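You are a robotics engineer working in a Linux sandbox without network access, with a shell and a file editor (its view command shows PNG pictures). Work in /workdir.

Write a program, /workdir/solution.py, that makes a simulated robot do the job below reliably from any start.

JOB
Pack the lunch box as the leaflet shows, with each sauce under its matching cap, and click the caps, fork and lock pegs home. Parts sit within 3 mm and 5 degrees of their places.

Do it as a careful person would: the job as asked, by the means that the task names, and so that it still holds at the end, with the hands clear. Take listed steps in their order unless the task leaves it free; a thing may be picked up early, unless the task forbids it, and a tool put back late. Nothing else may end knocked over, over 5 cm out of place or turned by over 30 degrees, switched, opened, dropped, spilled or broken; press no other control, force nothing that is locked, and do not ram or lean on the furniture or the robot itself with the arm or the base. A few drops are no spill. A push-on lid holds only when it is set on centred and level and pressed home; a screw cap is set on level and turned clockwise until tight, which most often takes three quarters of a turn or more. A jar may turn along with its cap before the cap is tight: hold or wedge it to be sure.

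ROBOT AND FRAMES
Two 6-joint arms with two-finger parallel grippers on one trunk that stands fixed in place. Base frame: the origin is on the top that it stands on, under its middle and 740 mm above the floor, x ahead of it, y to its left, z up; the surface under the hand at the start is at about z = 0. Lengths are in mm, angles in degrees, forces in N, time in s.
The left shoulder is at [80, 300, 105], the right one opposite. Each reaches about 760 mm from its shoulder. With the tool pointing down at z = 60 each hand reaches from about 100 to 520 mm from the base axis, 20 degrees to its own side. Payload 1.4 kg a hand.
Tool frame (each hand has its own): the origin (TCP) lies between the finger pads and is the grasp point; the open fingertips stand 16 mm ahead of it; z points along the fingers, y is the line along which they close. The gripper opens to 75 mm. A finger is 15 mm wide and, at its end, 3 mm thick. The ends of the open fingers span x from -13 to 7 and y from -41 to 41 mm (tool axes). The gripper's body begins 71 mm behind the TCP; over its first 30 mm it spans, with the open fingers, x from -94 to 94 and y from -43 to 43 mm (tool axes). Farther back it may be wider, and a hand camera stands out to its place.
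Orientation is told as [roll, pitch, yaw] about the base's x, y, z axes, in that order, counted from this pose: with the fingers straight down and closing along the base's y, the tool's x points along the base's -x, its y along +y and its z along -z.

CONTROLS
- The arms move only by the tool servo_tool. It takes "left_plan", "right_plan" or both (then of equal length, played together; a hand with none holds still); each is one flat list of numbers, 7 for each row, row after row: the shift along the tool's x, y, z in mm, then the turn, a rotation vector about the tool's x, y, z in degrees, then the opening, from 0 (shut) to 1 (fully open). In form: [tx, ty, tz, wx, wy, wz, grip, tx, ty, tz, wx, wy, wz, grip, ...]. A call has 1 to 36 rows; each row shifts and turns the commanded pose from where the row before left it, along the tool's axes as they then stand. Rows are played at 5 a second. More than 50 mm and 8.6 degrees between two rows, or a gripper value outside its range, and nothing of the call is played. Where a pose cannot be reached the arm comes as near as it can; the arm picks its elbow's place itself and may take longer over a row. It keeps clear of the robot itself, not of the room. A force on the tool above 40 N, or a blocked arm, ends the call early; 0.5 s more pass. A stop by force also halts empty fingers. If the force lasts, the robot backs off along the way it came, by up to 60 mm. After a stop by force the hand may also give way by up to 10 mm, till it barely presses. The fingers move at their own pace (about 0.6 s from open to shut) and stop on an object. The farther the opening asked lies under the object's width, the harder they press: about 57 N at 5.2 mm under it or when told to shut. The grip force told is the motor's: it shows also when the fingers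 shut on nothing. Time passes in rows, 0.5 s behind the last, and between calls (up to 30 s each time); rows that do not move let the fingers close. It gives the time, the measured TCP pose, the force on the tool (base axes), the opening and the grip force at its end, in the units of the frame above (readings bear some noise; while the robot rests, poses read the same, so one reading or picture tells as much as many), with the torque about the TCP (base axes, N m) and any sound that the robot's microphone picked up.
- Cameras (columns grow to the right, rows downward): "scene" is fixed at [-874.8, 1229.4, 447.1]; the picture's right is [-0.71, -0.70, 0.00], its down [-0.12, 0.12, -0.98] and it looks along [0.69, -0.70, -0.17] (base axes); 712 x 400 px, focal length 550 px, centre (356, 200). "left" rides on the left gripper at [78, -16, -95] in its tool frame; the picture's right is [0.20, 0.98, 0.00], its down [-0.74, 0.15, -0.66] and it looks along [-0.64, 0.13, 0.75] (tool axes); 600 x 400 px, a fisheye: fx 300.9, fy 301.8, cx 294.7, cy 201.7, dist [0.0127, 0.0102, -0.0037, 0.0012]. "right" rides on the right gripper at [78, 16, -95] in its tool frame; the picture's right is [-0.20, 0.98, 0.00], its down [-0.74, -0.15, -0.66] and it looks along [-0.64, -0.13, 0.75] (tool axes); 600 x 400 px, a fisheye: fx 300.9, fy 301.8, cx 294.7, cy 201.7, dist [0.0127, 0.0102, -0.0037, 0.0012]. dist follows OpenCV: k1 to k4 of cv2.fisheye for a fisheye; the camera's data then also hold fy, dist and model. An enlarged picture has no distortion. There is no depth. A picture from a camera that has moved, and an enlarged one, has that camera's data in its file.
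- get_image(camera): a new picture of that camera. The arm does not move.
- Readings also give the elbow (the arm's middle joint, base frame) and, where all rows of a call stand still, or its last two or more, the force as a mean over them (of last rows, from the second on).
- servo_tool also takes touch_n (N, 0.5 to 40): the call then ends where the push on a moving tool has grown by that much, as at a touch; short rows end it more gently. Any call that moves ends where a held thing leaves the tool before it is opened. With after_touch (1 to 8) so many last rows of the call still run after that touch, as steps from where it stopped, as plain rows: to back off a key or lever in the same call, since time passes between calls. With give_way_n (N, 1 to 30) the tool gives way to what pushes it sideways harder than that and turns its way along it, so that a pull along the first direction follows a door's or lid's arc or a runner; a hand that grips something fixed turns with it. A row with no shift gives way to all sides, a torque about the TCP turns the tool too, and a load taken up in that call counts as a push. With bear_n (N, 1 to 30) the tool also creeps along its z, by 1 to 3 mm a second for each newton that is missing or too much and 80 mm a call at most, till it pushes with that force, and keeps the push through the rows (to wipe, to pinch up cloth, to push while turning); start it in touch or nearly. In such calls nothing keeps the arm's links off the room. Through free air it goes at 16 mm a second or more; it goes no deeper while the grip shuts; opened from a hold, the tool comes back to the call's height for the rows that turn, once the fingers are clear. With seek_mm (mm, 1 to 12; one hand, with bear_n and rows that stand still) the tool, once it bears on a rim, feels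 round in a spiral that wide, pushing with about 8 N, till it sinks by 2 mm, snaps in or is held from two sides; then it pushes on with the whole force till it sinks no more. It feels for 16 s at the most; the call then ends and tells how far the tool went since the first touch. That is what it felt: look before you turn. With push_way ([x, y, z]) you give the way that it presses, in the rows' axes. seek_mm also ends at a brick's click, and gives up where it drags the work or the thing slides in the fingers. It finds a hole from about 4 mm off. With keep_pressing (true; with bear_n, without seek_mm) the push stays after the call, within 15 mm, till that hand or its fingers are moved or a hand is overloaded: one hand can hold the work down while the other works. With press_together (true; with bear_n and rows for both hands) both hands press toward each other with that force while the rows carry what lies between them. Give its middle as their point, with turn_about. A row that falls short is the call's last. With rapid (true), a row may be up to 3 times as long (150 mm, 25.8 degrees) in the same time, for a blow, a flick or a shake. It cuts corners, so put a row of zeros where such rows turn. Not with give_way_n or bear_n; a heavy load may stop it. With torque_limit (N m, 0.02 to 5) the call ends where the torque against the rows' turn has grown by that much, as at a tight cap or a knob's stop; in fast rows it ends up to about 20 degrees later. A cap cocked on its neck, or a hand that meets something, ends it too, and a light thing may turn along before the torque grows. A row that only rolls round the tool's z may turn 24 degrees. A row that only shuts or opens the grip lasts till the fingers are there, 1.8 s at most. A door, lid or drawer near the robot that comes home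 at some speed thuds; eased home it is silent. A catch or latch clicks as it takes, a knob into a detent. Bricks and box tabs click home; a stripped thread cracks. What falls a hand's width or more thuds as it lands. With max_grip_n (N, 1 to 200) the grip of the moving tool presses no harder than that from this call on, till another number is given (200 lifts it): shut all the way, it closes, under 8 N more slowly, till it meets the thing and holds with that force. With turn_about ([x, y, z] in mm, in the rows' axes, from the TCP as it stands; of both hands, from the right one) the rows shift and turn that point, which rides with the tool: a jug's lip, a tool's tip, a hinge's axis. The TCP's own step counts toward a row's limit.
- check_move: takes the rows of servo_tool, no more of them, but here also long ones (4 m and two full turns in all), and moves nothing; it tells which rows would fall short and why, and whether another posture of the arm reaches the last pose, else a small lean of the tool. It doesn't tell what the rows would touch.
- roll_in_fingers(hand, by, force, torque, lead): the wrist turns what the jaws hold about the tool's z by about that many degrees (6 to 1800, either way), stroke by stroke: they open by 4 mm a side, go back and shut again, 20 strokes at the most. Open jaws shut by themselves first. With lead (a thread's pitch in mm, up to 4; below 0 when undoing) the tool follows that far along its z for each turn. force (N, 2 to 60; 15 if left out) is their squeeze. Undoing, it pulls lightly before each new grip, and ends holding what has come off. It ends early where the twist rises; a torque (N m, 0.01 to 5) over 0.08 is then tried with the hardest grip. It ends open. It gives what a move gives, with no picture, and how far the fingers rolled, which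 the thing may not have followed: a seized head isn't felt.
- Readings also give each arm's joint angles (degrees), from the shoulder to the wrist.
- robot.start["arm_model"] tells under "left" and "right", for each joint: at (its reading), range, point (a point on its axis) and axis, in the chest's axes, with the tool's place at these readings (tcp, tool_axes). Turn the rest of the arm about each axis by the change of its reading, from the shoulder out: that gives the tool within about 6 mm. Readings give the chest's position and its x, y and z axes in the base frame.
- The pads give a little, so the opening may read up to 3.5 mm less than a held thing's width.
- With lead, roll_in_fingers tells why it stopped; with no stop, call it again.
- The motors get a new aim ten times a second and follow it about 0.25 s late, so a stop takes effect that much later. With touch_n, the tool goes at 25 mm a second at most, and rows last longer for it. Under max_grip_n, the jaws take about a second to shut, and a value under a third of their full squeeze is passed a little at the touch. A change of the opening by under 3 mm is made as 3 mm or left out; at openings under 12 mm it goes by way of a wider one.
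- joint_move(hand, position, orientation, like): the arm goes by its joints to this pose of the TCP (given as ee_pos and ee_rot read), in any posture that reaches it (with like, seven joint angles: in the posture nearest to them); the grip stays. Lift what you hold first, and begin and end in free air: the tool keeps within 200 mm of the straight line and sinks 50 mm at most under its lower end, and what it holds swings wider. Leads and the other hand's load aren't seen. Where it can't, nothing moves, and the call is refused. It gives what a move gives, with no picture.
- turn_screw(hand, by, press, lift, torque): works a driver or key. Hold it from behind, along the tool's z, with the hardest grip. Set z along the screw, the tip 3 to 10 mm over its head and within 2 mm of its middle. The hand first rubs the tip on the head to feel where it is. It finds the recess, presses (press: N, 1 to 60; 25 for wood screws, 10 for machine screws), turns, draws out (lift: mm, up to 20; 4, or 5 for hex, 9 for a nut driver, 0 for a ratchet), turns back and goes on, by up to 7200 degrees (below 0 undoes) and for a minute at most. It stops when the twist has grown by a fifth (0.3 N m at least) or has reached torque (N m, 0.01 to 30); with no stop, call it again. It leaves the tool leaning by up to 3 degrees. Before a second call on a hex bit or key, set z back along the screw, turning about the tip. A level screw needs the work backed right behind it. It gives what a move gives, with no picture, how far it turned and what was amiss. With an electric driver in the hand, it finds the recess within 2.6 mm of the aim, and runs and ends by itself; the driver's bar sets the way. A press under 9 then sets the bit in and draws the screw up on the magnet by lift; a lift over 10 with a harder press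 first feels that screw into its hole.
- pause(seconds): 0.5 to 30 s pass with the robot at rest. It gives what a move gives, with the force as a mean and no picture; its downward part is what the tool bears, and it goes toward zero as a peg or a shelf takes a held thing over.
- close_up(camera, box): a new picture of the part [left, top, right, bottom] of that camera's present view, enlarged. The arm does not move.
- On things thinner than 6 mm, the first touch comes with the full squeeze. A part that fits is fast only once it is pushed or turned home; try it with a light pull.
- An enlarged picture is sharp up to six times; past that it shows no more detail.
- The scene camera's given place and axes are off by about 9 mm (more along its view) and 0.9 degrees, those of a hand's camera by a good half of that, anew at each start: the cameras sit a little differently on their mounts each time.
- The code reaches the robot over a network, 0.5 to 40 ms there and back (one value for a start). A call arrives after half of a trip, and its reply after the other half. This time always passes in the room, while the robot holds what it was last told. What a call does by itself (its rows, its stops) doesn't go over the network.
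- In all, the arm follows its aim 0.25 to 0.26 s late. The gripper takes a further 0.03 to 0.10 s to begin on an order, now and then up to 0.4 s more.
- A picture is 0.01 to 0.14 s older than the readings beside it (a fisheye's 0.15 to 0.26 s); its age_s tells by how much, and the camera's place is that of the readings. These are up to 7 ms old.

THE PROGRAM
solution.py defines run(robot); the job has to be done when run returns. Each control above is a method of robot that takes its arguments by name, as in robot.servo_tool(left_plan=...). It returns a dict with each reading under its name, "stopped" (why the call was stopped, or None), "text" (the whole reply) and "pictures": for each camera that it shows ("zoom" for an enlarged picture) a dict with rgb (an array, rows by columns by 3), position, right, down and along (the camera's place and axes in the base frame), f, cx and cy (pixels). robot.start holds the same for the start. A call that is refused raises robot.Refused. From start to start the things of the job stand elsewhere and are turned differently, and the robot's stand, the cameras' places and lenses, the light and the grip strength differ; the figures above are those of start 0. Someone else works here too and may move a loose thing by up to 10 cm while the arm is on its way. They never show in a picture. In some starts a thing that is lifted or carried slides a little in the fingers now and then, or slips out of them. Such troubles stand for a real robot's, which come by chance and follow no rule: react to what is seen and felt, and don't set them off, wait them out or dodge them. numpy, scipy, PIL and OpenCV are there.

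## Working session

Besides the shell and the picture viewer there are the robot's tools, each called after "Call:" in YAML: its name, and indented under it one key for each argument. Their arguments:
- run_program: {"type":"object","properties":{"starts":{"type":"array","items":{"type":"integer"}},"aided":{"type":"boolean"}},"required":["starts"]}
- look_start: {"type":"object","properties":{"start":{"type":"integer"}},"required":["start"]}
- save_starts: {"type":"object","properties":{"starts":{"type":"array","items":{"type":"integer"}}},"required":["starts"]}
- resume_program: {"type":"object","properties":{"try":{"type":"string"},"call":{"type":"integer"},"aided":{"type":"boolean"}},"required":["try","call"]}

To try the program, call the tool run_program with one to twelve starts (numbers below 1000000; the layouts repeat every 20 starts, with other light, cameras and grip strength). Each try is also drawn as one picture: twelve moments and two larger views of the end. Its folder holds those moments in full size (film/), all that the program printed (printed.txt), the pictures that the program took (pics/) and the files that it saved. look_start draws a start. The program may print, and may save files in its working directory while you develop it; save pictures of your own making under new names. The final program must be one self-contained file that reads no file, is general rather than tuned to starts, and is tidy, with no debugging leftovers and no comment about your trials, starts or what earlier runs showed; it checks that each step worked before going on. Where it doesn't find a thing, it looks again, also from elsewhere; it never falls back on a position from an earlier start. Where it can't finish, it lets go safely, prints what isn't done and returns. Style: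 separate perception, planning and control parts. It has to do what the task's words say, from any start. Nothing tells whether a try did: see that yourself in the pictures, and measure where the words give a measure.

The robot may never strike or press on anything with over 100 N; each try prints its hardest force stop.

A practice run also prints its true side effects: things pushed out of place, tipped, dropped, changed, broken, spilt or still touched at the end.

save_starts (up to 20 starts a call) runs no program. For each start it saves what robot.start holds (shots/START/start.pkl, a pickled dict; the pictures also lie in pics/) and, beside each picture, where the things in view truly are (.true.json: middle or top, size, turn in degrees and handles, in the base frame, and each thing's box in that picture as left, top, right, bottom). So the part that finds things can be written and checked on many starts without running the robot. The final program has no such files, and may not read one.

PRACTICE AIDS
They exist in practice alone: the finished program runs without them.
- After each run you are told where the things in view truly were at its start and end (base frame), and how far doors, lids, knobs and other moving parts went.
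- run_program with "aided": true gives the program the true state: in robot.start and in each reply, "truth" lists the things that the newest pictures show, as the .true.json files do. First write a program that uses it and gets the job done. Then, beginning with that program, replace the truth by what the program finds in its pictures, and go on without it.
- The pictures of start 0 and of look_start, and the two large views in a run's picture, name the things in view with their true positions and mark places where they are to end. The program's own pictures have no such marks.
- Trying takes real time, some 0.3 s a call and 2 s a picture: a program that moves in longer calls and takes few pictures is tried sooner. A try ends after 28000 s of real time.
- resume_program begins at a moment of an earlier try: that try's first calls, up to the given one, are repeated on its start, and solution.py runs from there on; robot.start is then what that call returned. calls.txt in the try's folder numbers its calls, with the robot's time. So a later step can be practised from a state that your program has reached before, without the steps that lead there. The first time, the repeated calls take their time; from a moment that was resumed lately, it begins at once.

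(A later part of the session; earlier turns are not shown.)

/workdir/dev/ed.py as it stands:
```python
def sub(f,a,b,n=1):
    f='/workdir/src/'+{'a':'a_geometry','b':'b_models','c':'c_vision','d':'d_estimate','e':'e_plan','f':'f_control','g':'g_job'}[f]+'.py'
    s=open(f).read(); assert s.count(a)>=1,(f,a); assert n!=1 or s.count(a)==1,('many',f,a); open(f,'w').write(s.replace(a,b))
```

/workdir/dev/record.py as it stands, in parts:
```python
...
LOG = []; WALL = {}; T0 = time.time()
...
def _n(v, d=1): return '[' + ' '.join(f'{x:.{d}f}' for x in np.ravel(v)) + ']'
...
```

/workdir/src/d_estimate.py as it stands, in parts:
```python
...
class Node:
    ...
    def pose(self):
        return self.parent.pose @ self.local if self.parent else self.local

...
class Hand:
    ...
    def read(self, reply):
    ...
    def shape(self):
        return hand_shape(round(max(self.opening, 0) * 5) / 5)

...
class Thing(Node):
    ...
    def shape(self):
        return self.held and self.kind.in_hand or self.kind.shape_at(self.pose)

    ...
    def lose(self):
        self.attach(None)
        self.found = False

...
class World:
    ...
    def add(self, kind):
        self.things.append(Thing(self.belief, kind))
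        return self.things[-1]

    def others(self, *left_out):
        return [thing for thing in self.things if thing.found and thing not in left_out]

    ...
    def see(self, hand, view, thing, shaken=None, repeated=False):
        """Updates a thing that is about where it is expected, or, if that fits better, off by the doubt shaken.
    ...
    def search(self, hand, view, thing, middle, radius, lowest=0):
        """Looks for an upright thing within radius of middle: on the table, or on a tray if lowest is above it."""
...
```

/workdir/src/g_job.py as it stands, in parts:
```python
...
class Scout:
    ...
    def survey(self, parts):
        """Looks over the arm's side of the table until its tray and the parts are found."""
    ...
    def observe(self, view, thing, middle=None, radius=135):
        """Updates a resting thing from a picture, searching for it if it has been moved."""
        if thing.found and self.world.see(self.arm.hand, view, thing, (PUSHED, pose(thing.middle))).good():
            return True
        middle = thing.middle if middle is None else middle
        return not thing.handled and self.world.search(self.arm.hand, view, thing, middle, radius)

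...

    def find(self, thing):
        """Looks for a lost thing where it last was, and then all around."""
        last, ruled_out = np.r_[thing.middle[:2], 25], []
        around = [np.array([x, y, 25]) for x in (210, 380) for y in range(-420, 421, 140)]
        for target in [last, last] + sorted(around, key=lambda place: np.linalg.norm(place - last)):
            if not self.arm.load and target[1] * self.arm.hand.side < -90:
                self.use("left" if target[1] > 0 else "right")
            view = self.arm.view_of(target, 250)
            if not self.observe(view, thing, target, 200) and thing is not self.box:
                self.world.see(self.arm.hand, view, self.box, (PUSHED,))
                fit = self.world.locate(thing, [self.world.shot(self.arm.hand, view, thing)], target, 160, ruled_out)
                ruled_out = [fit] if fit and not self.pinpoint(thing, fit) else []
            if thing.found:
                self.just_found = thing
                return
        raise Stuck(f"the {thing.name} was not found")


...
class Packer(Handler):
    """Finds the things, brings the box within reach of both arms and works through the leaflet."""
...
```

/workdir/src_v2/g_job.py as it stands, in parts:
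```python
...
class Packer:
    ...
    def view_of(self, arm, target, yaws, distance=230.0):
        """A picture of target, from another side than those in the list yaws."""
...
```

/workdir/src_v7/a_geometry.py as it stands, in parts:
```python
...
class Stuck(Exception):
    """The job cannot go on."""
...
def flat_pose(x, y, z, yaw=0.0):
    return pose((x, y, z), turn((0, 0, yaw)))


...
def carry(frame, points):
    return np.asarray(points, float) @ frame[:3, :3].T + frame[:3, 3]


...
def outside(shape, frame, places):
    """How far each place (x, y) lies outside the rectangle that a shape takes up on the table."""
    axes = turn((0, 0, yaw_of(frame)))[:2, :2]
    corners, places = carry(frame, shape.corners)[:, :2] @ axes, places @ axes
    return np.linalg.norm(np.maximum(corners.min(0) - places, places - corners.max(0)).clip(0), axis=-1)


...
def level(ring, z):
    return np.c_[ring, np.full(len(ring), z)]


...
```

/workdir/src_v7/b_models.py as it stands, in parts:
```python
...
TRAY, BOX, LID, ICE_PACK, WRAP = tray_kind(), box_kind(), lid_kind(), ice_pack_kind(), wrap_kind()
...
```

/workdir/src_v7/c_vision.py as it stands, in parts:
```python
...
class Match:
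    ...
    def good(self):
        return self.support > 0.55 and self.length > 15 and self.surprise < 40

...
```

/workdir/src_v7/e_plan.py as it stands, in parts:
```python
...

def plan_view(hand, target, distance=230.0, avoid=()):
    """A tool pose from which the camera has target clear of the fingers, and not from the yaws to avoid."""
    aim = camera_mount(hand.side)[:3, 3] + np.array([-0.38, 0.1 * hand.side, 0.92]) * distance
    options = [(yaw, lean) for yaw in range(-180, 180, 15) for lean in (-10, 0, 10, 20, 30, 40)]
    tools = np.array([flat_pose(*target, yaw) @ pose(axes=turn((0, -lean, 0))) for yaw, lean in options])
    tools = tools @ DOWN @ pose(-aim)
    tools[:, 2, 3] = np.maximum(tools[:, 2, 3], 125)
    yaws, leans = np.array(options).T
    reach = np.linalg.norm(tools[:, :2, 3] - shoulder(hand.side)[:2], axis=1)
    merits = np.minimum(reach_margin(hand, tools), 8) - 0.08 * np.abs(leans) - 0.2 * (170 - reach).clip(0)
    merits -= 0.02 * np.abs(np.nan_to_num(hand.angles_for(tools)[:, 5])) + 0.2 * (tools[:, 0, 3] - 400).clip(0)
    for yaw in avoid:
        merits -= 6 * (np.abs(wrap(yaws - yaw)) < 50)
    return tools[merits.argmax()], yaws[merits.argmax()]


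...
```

```bash
cd /workdir; python3 dev/v.py 054_start52 42 44 46 55 57 59 61 196 235 c=3; sed -n 205,384p src/c_vision.py
```

```text
    changes, spreads = np.zeros((count, len(spread))), np.tile(spread, (count, 1, 1))
    chance = worth.max(1) + 1e-6
    for _ in range(14):
        point = dice.choice(len(rates), count, p=chance / chance.sum())
        pull = np.einsum("hij,hj->hi", spreads, rates[point])
        variance = (pull * rates[point]).sum(1) + (2 * noise[point]) ** 2
        miss = offsets[point] - (rates[point] * changes).sum(1)[:, None]
        odds = np.c_[worth[point] * np.exp(-0.5 * miss ** 2 / variance[:, None]), np.full(count, 0.05)]
        drawn = (odds.cumsum(1) < dice.random(count)[:, None] * odds.sum(1)[:, None]).sum(1)
        gain = pull * ((drawn < miss.shape[1]) / variance)[:, None]
        changes += gain * miss[np.arange(count), np.minimum(drawn, miss.shape[1] - 1)][:, None]
        spreads -= gain[:, :, None] * pull[:, None, :]
    return changes


def refine(changes, rates, offsets, worth, stiffness, noise, weight, widths):
    """Draws each correction toward the borders near it; gives them with their merits and information."""
    for width in widths:
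        miss = offsets - (changes @ rates.T)[:, :, None]
        near = worth * np.exp(-0.5 * (miss / (width * noise[:, None])) ** 2)
        share = near / (near.sum(2, keepdims=True) + 0.15) * (weight / noise ** 2)[:, None]
        information = np.einsum("hn,ni,nj->hij", share.sum(2), rates, rates, optimize=True) + stiffness
        changes = np.linalg.solve(information, ((share * offsets).sum(2) @ rates)[..., None])[..., 0]
    merit = 2 * weight * np.log1p(near.max(2) / 0.15).sum(1) - 0.5 * ((changes @ stiffness) * changes).sum(1)
    return changes, merit, information


def match(view, shape, frame, spread, others=(), shade=True):
    """Fits a thing's outline to the picture, starting from frame with the covariance spread."""
    prior = block_diag(spread, 1.0)
    stiffness, change = np.linalg.inv(prior), np.zeros(7)
    for widest in (45, 10, 4, 2.5):
        contour = Contour(view, shape, frame @ pose_of(change), others)
        if len(contour.points) < 8:
            return Match(np.zeros(6), spread, spread)
        rates = slopes(lambda step: (view.pixels(carry(frame @ pose_of(change[:6] + step), contour.points))
                                     * contour.normals).sum(1), 6)
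        blurred = np.isin(contour.colours, ("clear", "rim"))
        rates = np.c_[rates, np.hypot(0.25, 0.1 * contour.scale) * (1 + blurred)]  # how much fatter it may look
        noise = np.hypot(0.3, 0.12 * contour.scale)
        doubt = np.sqrt(((rates @ prior) * rates).sum(1)).max()
        reach = np.ceil(np.clip(3 * doubt + 2, 2.5, widest))
        offsets, worth = contour.borders(view, reach, shade)
        offsets += (rates[:, :6] @ change[:6])[:, None]
        weight = min(0.5, 40 / len(rates))
        changes = change[None]
        if reach > 4:
            changes = np.r_[changes, guesses(rates, offsets, worth, prior, noise)]
            changes, merit, _ = refine(changes, rates, offsets, worth, stiffness, noise, weight, (4,))
            changes = changes[np.argsort(-merit)[:12]]
        changes, merit, information = refine(changes, rates, offsets, worth, stiffness, noise, weight, (3, 2, 1.5, 1.5))
        change = changes[merit.argmax()]
    found = ((np.abs(offsets - (rates @ change)[:, None]) < 2.5 * noise[:, None]) & (worth > 0.15)).any(1)
    needed = np.where(np.isin(contour.colours, FAINT), 0.25, 1.0)
    sideways, lengths = needed[:, None] * (rates[:, :2] / contour.scale[:, None]) ** 2, 4 * needed / contour.scale
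    return Match(change[:6], spread, np.linalg.inv(information[merit.argmax()])[:6, :6],
                 support=found @ needed / needed.sum(), length=found @ lengths, in_view=lengths.sum(),
                 weakest=(found @ sideways / (sideways.sum(0) + 1)).min(), surprise=change @ stiffness @ change)


def sample(layer, pixels):
    columns, rows = np.moveaxis(pixels.round().astype(int), -1, 0)
    return layer[rows.clip(0, layer.shape[0] - 1), columns.clip(0, layer.shape[1] - 1)]


@dataclass
class Shot:
    """A picture, its camera's pose, and the hands and the other things as (shape, pose in the camera's axes)."""
    view: View
    camera: np.ndarray
    hands: list
    known: list


def resting(shape, axes):
    """The pose with these axes at which the shape's mark is over the origin and its lowest point level with it."""
    frame = pose(axes=axes) @ pose((0, 0, -(shape.mark or (0, 0))[1]))
    return lifted(frame, -extent(shape.corners, frame)[0])


def likely_poses(shot, kind, places, step, axes=np.eye(3), count=5):
    """The poses on a grid of places, at any yaw of these axes, at which the picture shows most of the kind's outline.

    What the hands hide is left out, and so is colour that the known things account for. Gives (score, pose) pairs.
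    """
    view, to_camera, shape = shot.view, inverse(shot.camera), kind.shape_at(axes)
    hidden, rest = view.covered(shot.hands), resting(shape, axes)
    taken = {solid.colour: view.covered(shot.known, solid.colour) for solid in shape.looks}
    if shape.mark:
        colour, height = shape.mark
        alike = (unlikeness(view.rgb, colour) < (0.3 if colour in VEILED else 0.75)) & ~view.covered(shot.known, colour)
        pixels = view.pixels(carry(to_camera, places + carry(rest, (0, 0, height))))
        alike = cv2.dilate(alike.astype(np.uint8), np.ones((3, 3), np.uint8)) > 0
        places = places[view.shows(pixels) & sample(alike, pixels)]

    def scores_of(contour, frame, shifts, which):
        pixels = view.pixels(carry(frame, contour.points[which]) + (shifts @ shot.camera[:3, :3])[:, None])
        across = (contour.normals * np.maximum(0.8 * step * contour.scale, 2)[:, None])[which]
        visible, worth = view.shows(pixels) & ~sample(hidden, pixels), np.zeros(pixels.shape[:2])
        for colour in set(contour.colours[which]):
            mine = contour.colours[which] == colour
            inner, outer = pixels[:, mine] - across[mine], pixels[:, mine] + across[mine]
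            ends = ends_colour(colour, sample(view.rgb, inner), sample(view.rgb, outer))
            worth[:, mine] = ends * ~sample(taken[colour], inner)
        needed = np.where(np.isin(contour.colours[which], FAINT), 0.25, 1.0)
        return (worth * visible) @ needed / (0.75 * visible @ needed + 0.25 * needed.sum())

    period = kind.period if abs(axes[2, 2]) > 0.99 else 360
    turn_step = min(20, np.degrees(1.6 * step / shape.radius))
    tiles = np.unique(places[:, :2] // (30 * step), axis=0, return_inverse=True)[1].ravel()
    scored = []
    for tile, yaw in itertools.product(set(tiles), np.linspace(0, period, int(period / turn_step) + 1, endpoint=False)):
        spots = places[tiles == tile]
        middle = spots.mean(0)
        frame = to_camera @ flat_pose(*middle, yaw) @ rest
        contour = Contour(view, shape, frame, spacing=max(3, shape.radius / 10), clipped=False)
        few = np.nonzero(~np.isin(contour.colours, FAINT))[0]
        if len(few) < 8:
            continue
        spots = spots[np.argsort(-scores_of(contour, frame, spots - middle, few[::len(few) // 16 + 1]))[:60]]
        scores = scores_of(contour, frame, spots - middle, slice(None))
        scored += [(scores[i], spots[i], yaw) for i in np.argsort(-scores)[:10] if scores[i] > 0.25]
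    best = []
    for score, spot, yaw in sorted(scored, key=lambda entry: -entry[0]):
        new = (np.linalg.norm(spot - other) > 3 * step or abs(wrap(yaw - turned, period or 360)) > 3 * turn_step
               for _, other, turned in best)
        if len(best) < count and all(new):
            best.append((score, spot, yaw))
    return [(score, flat_pose(*spot, yaw) @ rest) for score, spot, yaw in best]


class Fit:
    """A pose fitted to several shots in turn, from a guess with a doubt (in level axes about the thing's middle)."""

    def __init__(self, kind, frame, doubt, shots, favour=0.0):
        self.kind, self.frame, self.shots, self.merit, self.sightings = kind, frame, shots, favour, []
        shape, root = kind.shape_at(frame), adjoint(inverse(frame) @ pose(self.middle))
        self.spread, between = (root * doubt) @ (root * doubt).T, (root * SHOT_DOUBT) @ (root * SHOT_DOUBT).T
        for shot in shots:
            expected = inverse(shot.camera) @ self.frame
            found = match(shot.view, shape, expected, self.spread + between, shot.hands + shot.known)
            self.merit += 3 * found.length - 2 * found.in_view - found.surprise
            if found.good():
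                self.frame, self.spread = self.frame @ pose_of(found.change), found.spread
                self.sightings.append((shot, self.frame))
            elif not self.sightings:
                break
        self.spread = self.spread + between

    @property
    def middle(self):
        return carry(self.frame, (0, 0, self.kind.shape.height / 2))

    def brightness(self, points):
        """For each sighting, the log brightness at rows of points of the thing; nan where they are hidden."""
        for shot, frame in self.sightings:
            seen = carry(inverse(shot.camera) @ frame, points.reshape(-1, 3))
            pixels = shot.view.pixels(seen)
            clear = shot.view.shows(pixels)
            for other, there in shot.hands + shot.known:
                for solid in other.bulk:
                    clear &= solid.entry(inverse(there)[:3, 3], carry(inverse(there), seen)) > 0.97
            light = np.log(shot.view.colours(pixels[None])[0].max(-1) + 12)
            yield np.where(clear, light, np.nan).reshape(points.shape[:2])

    def shows_rim(self):
        """Whether the upper face of a round thing is darker inside than at its edge, as a hollow is."""
        shape, angles = self.kind.shape, np.linspace(0, 2 * np.pi, 36, endpoint=False)
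        ring = np.c_[np.cos(angles), np.sin(angles)]
        rings = np.array([level(ring * (shape.radius - inset), shape.height) for inset in np.arange(0, 5.1, 0.5)])
        steps = np.concatenate([light[1:4].max(0) - light[5:9].min(0) for light in self.brightness(rings)])
        return np.isfinite(steps).any() and np.nanmedian(steps) > 0.04

    def relief(self, low, high):
        """How uneven the middle of a plate's upper face looks, between two heights of the plate."""
        x, z = np.meshgrid(np.arange(-22, 22.1), np.arange(low, high + 0.1))
        points = np.stack([x, np.full(x.shape, 3 * np.sign(self.frame[2, 1])), z], -1)
        bends = np.concatenate([np.diff(light[::2, ::2], 2, axis).ravel()
                                for light in self.brightness(points) for axis in (0, 1)])
        return np.nanmean(np.abs(bends)) if np.isfinite(bends).any() else 0
```

View /workdir/pics/m.png

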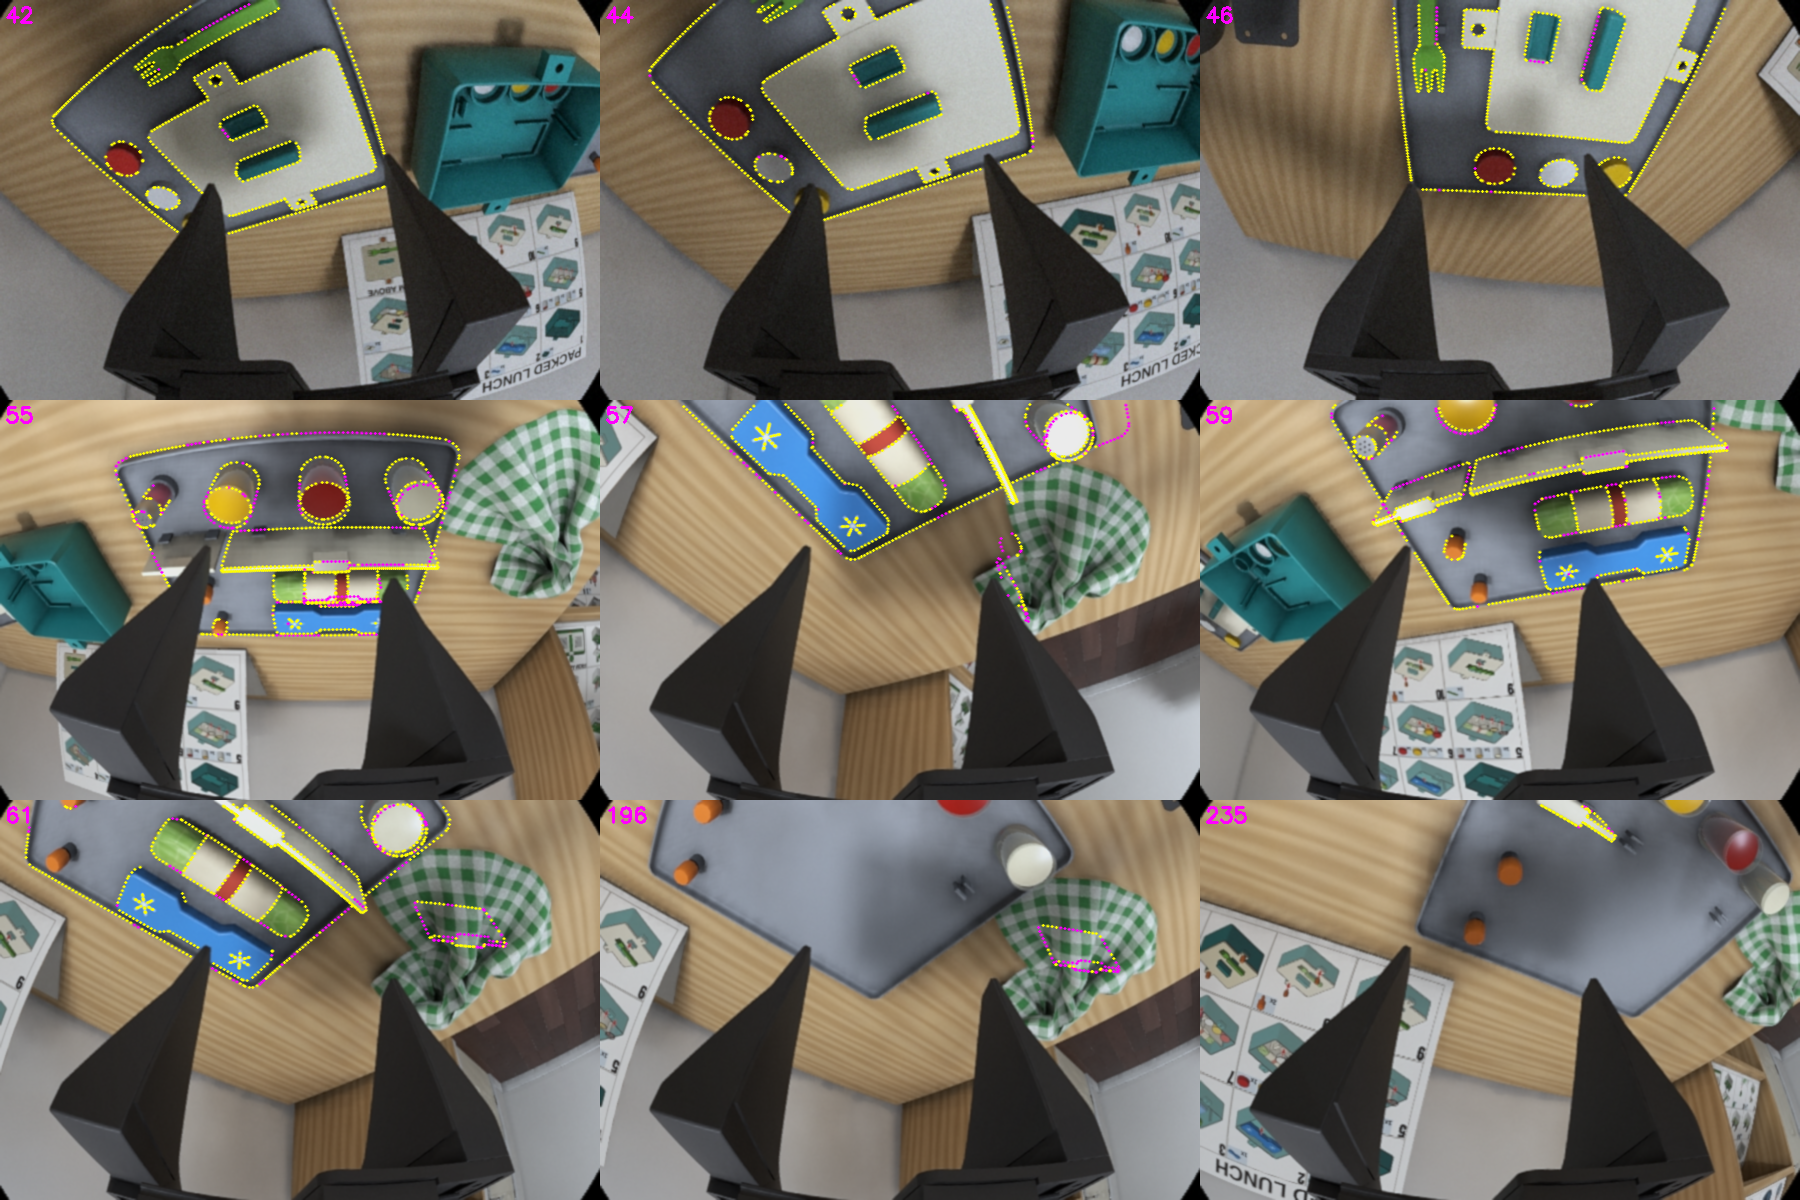

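```bash
cd /workdir; python3 dev/v.py 054_start52 49 51 53 198 200 202 204 206 208 216 218 220 c=4 s=0.75
```

```text
(no output)
```

View /workdir/pics/m.png

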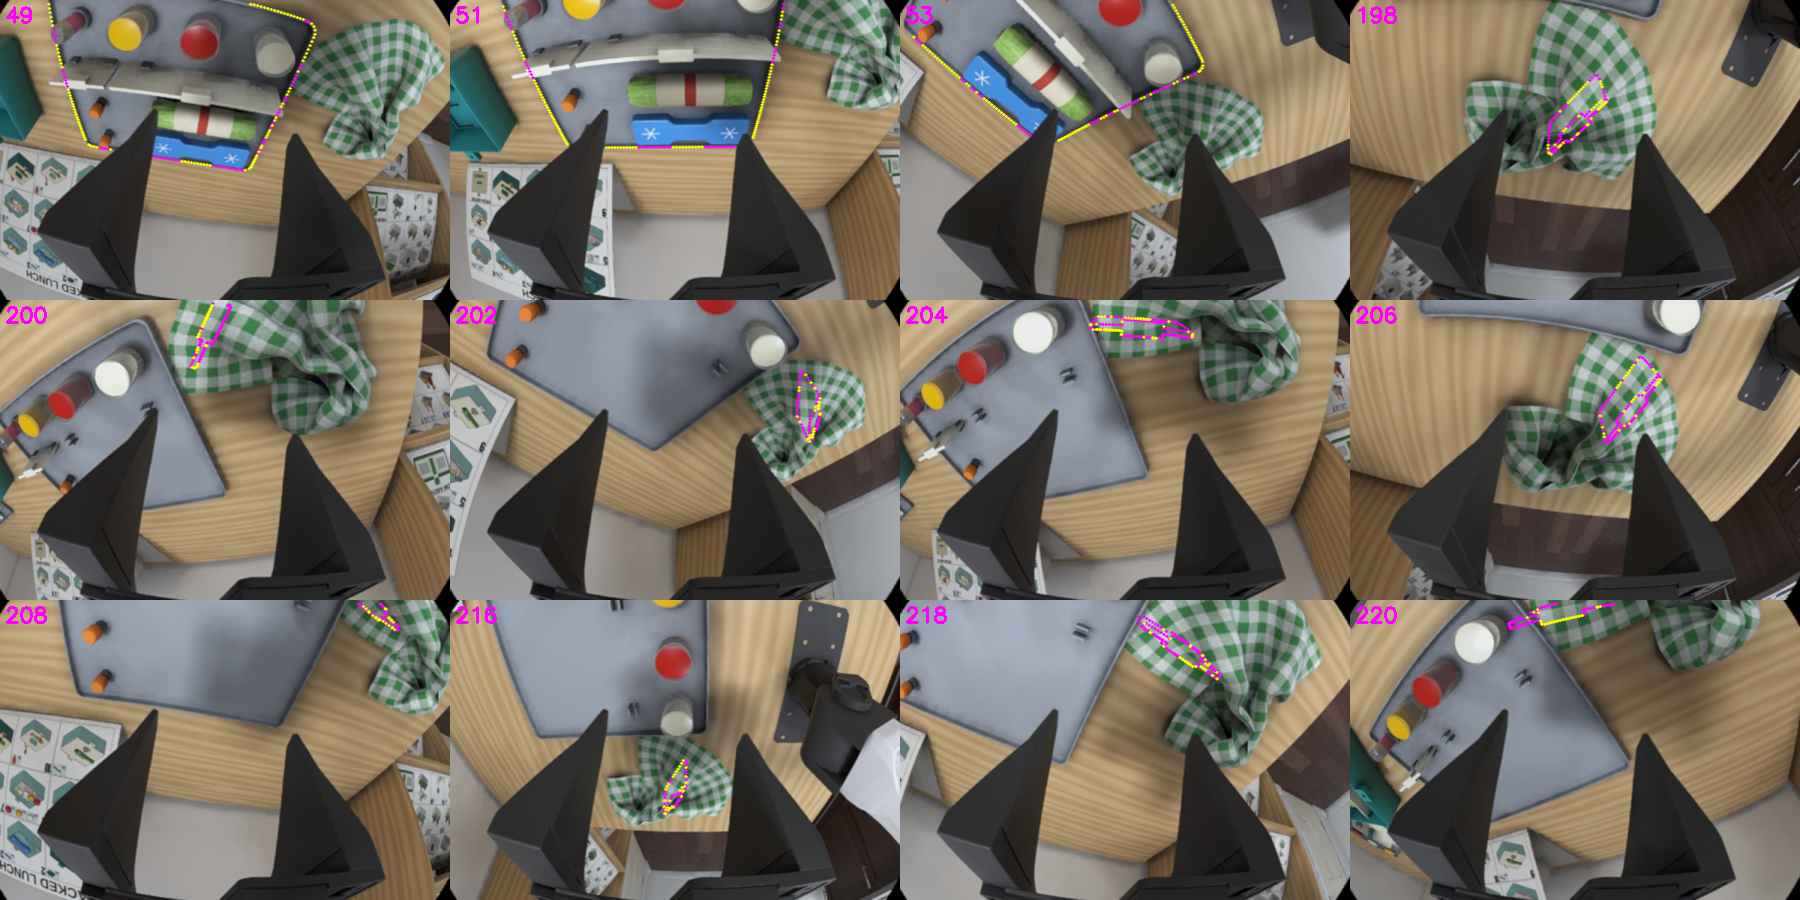

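```bash
cd /workdir; diff src_v6/g_job.py src/g_job.py | head -40; grep -n "short divider" runs/051_start40/trace.txt | head; grep -n "^TRAY" -A3 src/b_models.py; grep -n "def outside" -A10 src/*.py; grep -n "def grid" -A8 src/*.py; cat dev/all.py | head -60; ls dev
```

```text
54c54
<         tray, hand = self.world.add(TRAY), self.arm.hand
---
>         tray, hand, confirmed = self.world.add(TRAY), self.arm.hand, set()
63c63,65
<                     thing.found = seen.good() or seen.in_view < 2 * thing.shape.radius
---
>                     if seen.good():
>                         confirmed.add(thing)
>                     thing.found = thing in confirmed or seen.in_view < 2 * thing.shape.radius
66c68
<                 elif not thing.found:
---
>                 elif not thing.found and (thing is tray or count >= 3):
234c236,240
<         self.arm.sink(step.tool(rise), step.guide + 1 - rise)
---
>         try:
>             self.arm.sink(step.tool(rise), step.guide + 1 - rise)
>         except Trouble:  # a soft thing that touches down can pass for one that has left the fingers
>             if not (step.shut and self.arm.holds() and step.offset()[2] < step.proud):
>                 raise
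248c254,257
<         arm = self.arm
---
>         arm, height = self.arm, step.guide + 1.5
>         way = max(BOTH, key=lambda way: reach_margin(arm.hand, step.tool(height, pitch=5 * way)))
>         for height, shift, pitch in step.entry:
>             arm.glide(step.tool(height, (way * shift, 0), way * pitch), 4, 1, free=False)
250c259
<             arm.settle(step.tool(step.guide + 1.5), 0.5, 4, step.part.local)
---
>             arm.settle(step.tool(height), 0.5, 4, step.part.local)
292c301
<         if step.offset()[2] > step.proud:
---
>         if step.offset()[2] > min(step.proud, rise + 13):
295c304
<         if step.offset()[2] > step.proud:
---
26:[3@189] TROUBLE@191 the short divider is not where it was
38:found short divider@238 [280 222 29] 0 true [285 219 30] 0
39:short divider@247 left 0.85/191 yaw -88 lean 6 roll -0 w 11.2 F 26.0
44:  set@278 short divider True 0.77/84 [0.7 -0.6 0.5] 
91:  set@540 short divider True 0.84/114 [0.4 -1.1 0.6] 
269:TRAY, BOX, LID, ICE_PACK, WRAP = tray_kind(), box_kind(), lid_kind(), ice_pack_kind(), wrap_kind()
270-CLOSED_BOX, SHAKER, FORK, PEG = closed_box_kind(), shaker_kind(), fork_kind(), peg_kind()
271-LONG_DIVIDER, SHORT_DIVIDER = divider_kind("long divider", 182), divider_kind("short divider", 73)
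272-DIVIDERS = (LONG_DIVIDER, SHORT_DIVIDER)
src/a_geometry.py:118:def outside(shape, frame, places):
src/a_geometry.py-119-    """How far each place (x, y) lies outside the rectangle that a shape takes up on the table."""
src/a_geometry.py-120-    axes = turn((0, 0, yaw_of(frame)))[:2, :2]
src/a_geometry.py-121-    corners, places = carry(frame, shape.corners)[:, :2] @ axes, places @ axes
src/a_geometry.py-122-    return np.linalg.norm(np.maximum(corners.min(0) - places, places - corners.max(0)).clip(0), axis=-1)
src/a_geometry.py-123-
src/a_geometry.py-124-
src/a_geometry.py-125-def slopes(function, count, step=0.01):
src/a_geometry.py-126-    """Derivatives of a vector function of count numbers, at zero."""
src/a_geometry.py-127-    middle = function(np.zeros(count))
src/a_geometry.py-128-    return np.array([(function(row) - middle) / step for row in np.eye(count) * step]).T
src/a_geometry.py:106:def grid(middle, radius, step):
src/a_geometry.py-107-    """Places (x, y) within radius of middle."""
src/a_geometry.py-108-    places = np.mgrid[-radius:radius:step, -radius:radius:step].reshape(2, -1).T
src/a_geometry.py-109-    return places[np.linalg.norm(places, axis=1) < radius] + middle[:2]
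src/a_geometry.py-110-
src/a_geometry.py-111-
src/a_geometry.py-112-def extent(points, frames):
src/a_geometry.py-113-    """The height of the lowest and of the highest of these points, for each pose that carries them."""
src/a_geometry.py-114-    heights = frames[..., 2, :3] @ points.T + frames[..., 2, 3:]
"""all.py layouts... : offline plans for whole layouts (numbers >= 20 are random ones)"""
from v import *
from loc import load
def truth(s):
    ts={}
    for f in glob.glob(f'/workdir/shots/{s}/**/*.true.json',recursive=True):
        j=json.load(open(f))
        for t in (j if isinstance(j,list) else j.get('things',[])):
            if 'centre' in t: ts[t['name']]=flat_pose(*t['centre'][:2],0,t['yaw'])
    return ts['lunch box'],ts['ice pack'],ts['lunch box lid']
def build(s,seed=0):
    P=load('/workdir/runs/038_start19/ck50.pkl');w=P.world;rng=np.random.default_rng(s+1000*seed)
    b0,l0,r0=truth(19)
    if s<20: b,l,r=truth(s)
    else:
        y=rng.uniform(-100,100)
        b=flat_pose(rng.uniform(260,380),y,0,rng.uniform(0,360));l=flat_pose(rng.uniform(355,430),y+rng.uniform(345,365),0,rng.uniform(-94,-85));r=flat_pose(rng.uniform(285,370),y-rng.uniform(245,265),0,rng.uniform(-102,-72))
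    L,R=l@inverse(l0),r@inverse(r0)
    for t in w.things:
        if t is P.box: t.local=b@inverse(b0)@t.pose
        else: t.local=(L if t.pose[1,3]>0 else R)@t.pose
    w.holders=[(sh,(L if f[1,3]>0 else R)@f) for sh,f in w.holders]
    if seed or s>=20:
        for h in w.hands.values(): h.joints.correct(rng.normal(0,1,6)*(0.5,0.7,0.7,2.5,2.5,3)-h.joints.offsets)
    return P
def lean(t): return f"{yaw_of(t @ DOWN):.0f}/{np.degrees(np.arcsin(-t[2, 0])):.0f}"
def plan(P,low=0.45):
    w=P.world;t0=time.time();goal=plan_box_pose(w,P.box,P.steps,P.todo);out=[f"box {goal[0,3]:.0f},{goal[1,3]:.0f},{yaw_of(goal):.0f} ({time.time()-t0:.0f}s)"]
    P.box.local=goal;worst=9
    for i,step in enumerate(P.steps):
        part=step.part
        for n in range(4):
            try: gr,spot=plan_pick(w,step)
            except Stuck: out.append(f'{i}:STUCK');break
            a=rate_picks(w,part,part.pose,gr)[1][0];b=rate_places(w,step,gr)[2][0] if spot is None else rate_picks(w,part,spot,gr)[1][0]
            if min(a,b)<low or spot is not None: out.append(f"{i}:{a:.1f},{b:.1f}[{gr.hand.name[0]}{lean(part.pose@gr.holds[0])}]"+(f"->{spot[0,3]:.0f},{spot[1,3]:.0f}" if spot is not None else ''))
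            if spot is None: break
            part.local=spot;part.handled=True
        part.parent,part.local,part.handled=step.host,step.seat,True;P.done.append(step)
        if step.kind is LID: P.close_box()
    return ' '.join(out)
if __name__=='__main__':
    seed=int(os.environ.get('SEED',0))
    for s in eval(sys.argv[1]): print(s,plan(build(s,seed)),flush=True)
al2.py
all.py
base.py
bias.py
bias2.py
c1.py
c2.py
c3.py
c4.py
c5.py
col.py
core.py
cv.py
d1.py
d2.py
d3.py
d4.py
dsc.py
dsc2.py
e.py
e1.py
ed.py
et.py
f1.py
fd.pkl
fits.py
fk.py
g1.py
g2.py
g3.py
g4.py
g5.py
g6.py
g7.py
g7b.py
geo.py
h.py
hb.py
hs.py
hv.py
hv2.py
ice.py
inb.py
js.py
jump.py
k1.py
k10.py
k2.pkl
k2.py
k3.py
k4.py
k5.py
k6.py
k7.py
k8.py
k9.py
kin0.py
lens.py
lib.py
loc.py
loc2.py
loc3.py
mont.py
p1.py
p2.py
p3.py
p4.py
pk.py
pl.py
pr2.py
pr3.py
pr4.py
pr5.py
pr6.py
pr7.py
r.py
record.py
rel.py
res.sh
rib.py
s1.py
s2.py
s3.py
s4.py
sc.py
shots.py
show.py
sl.py
t1.py
t2.py
top.py
tr.py
tru.py
tt.py
v.py
wr.py
wv.py
wv2.py
x1.py
x_div.py
x_drop.py
x_fork.py
x_hand.py
x_ice.py
x_probe.py
x_probe2.py
x_slip.py
x_stiff.py
z.py
z0.py
```

```bash
cd /workdir; sed -n '/^def tray_kind/,/^$/p' src/b_models.py; sed -n '/^def level/,/^$/p' src/a_geometry.py; sed -n 50,78p src/g_job.py
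```

```text
def tray_kind():
    rings = [level(rounded(-145 + cut, 145 - cut, -130 + cut, 130 - cut, 12 - cut), z)
             for cut, z in ((1.7, 0), (0, 11), (1, 12.3))]
    bulk = walls(144, 129, 3, 1, 13, "grey") + [block(-142, 142, -127, 127, 1, 4, "grey", 10)]
    return Kind("tray", Shape([Solid(np.concatenate(rings), "grey")], bulk), 180, vagueness=8)

def level(ring, z):
    return np.c_[ring, np.full(len(ring), z)]

        return colours

    def survey(self, parts):
        """Looks over the arm's side of the table until its tray and the parts are found."""
        tray, hand, confirmed = self.world.add(TRAY), self.arm.hand, set()
        for thing in [tray] + parts:
            thing.local = flat_pose(320, 300 * hand.side, 0)
        for count, (x, y) in enumerate([(-45, 0), (10, -30), (-50, 40), (-70, -50), (40, 40), (0, -110), (0, 110)]):
            middle = tray.pose[:3, 3]
            view = self.arm.view_of(middle + (x, y * hand.side, 20), 260, int(count > 1))
            for thing in [tray] + parts:
                if thing.found:
                    seen = self.world.see(hand, view, thing)
                    if seen.good():
                        confirmed.add(thing)
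                    thing.found = thing in confirmed or seen.in_view < 2 * thing.shape.radius
                if not thing.found and tray.found and count < 3:
                    self.world.search(hand, view, thing, tray.pose[:3, 3], 200, lowest=1)
                elif not thing.found and (thing is tray or count >= 3):
                    self.world.search(hand, view, thing, middle, 260)
            if count and all(thing.found for thing in [tray] + parts):
                break
        self.world.holders += [(part.kind.holder, part.pose) for part in parts if part.found and part.kind.holder]

    def observe(self, view, thing, middle=None, radius=135):
        """Updates a resting thing from a picture, searching for it if it has been moved."""
        if thing.found and self.world.see(self.arm.hand, view, thing, (PUSHED, pose(thing.middle))).good():
            return True
        middle = thing.middle if middle is None else middle
```

```bash
cd /workdir; python3 - <<'E'
import sys;sys.path.insert(0,'dev')
from ed import sub
s=open('src/g_job.py').read()
a=s.index('    def survey(self, parts):');b=s.index('    def observe(')
new='''    def survey(self, parts):
        """Looks over the arm's side of the table until its tray and the parts have each been seen twice."""
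        tray, hand, confirmed = self.world.add(TRAY), self.arm.hand, set()
        for thing in [tray] + parts:
            thing.local = flat_pose(320, 300 * hand.side, 0)
        for count, (x, y) in enumerate([(-45, 0), (10, -30), (-30, -90), (-50, 40), (-70, -50), (40, 40), (0, 110)]):
            middle = tray.pose[:3, 3]
            view = self.arm.view_of(middle + (x, y * hand.side, 20), 260, int(count > 1))
            for thing in [tray] + parts:
                if thing.found:
                    seen = self.world.see(hand, view, thing)
                    confirmed.update([thing] * bool(seen.good()))
                    thing.found = thing in confirmed or seen.in_view < 2 * thing.shape.radius
                if not thing.found and tray.found and count < 4:
                    self.world.search(hand, view, thing, tray.pose[:3, 3], 200, lowest=1)
                elif not thing.found:
                    self.world.search(hand, view, thing, middle, 260)
            if tray.found and confirmed.issuperset(parts):
                break
        for part in [part for part in parts if part not in confirmed]:
            part.lose()
            with suppress(Stuck):  # it is looked for again when its turn comes
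                self.find(part, widest_gap(self.world, tray))
        self.world.holders += [(part.kind.holder, part.pose) for part in parts if part.found and part.kind.holder]

'''
open('src/g_job.py','w').write(s[:a]+new+s[b:])
sub('g','''    def find(self, thing):
        """Looks for a lost thing where it last was, and then all around."""
        last, ruled_out = np.r_[thing.middle[:2], 25], []
''','''    def find(self, thing, place=None):
        """Looks for a lost thing at a likely place, or else where it last was, and then all around."""
        last, ruled_out = np.r_[(thing.middle if place is None else place)[:2], 25], []
''')
sub('e','''def plan_view(hand,''','''def widest_gap(world, tray):
    """The place on the tray that is farthest from everything found so far."""
    places = carry(tray.pose, level(np.mgrid[-110:111:10, -100:101:10].reshape(2, -1).T, 0))[:, :2]
    return places[np.min([outside(thing.shape, thing.pose, places) for thing in world.others(tray)], axis=0).argmax()]


def plan_view(hand,''')
E
cat > dev/x_survey.py <<'E'
def work(self):
    out=[]
    for t in self.world.things:
        if t.kind is not TRAY and t is not self.box and t.found:
            key = {'lock peg': 'peg'}.get(t.name, t.name.replace(' cap', ' pot cap'))
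            ts = [q for _, _, r in LOG for q in r.get('truth') or [] if key in q['name'] and ('cap' in key) == ('cap' in q['name'])]
            out.append(min(np.linalg.norm((q['centre'] - t.middle)[:2]) for q in ts))
    print('errors', _n(out, 0), 'pictures', sum(n == 'get_image' for n, _, _ in LOG) - 6)
    raise Stuck('test over')
Packer.work = work
Packer.todo = property(lambda s: [])
E
echo VERBOSE=0 > dev/r.py; ./build.sh dev/r.py dev/x_survey.py;  awk 'length>120' src/*.py
```

```text
2546 solution.py
```

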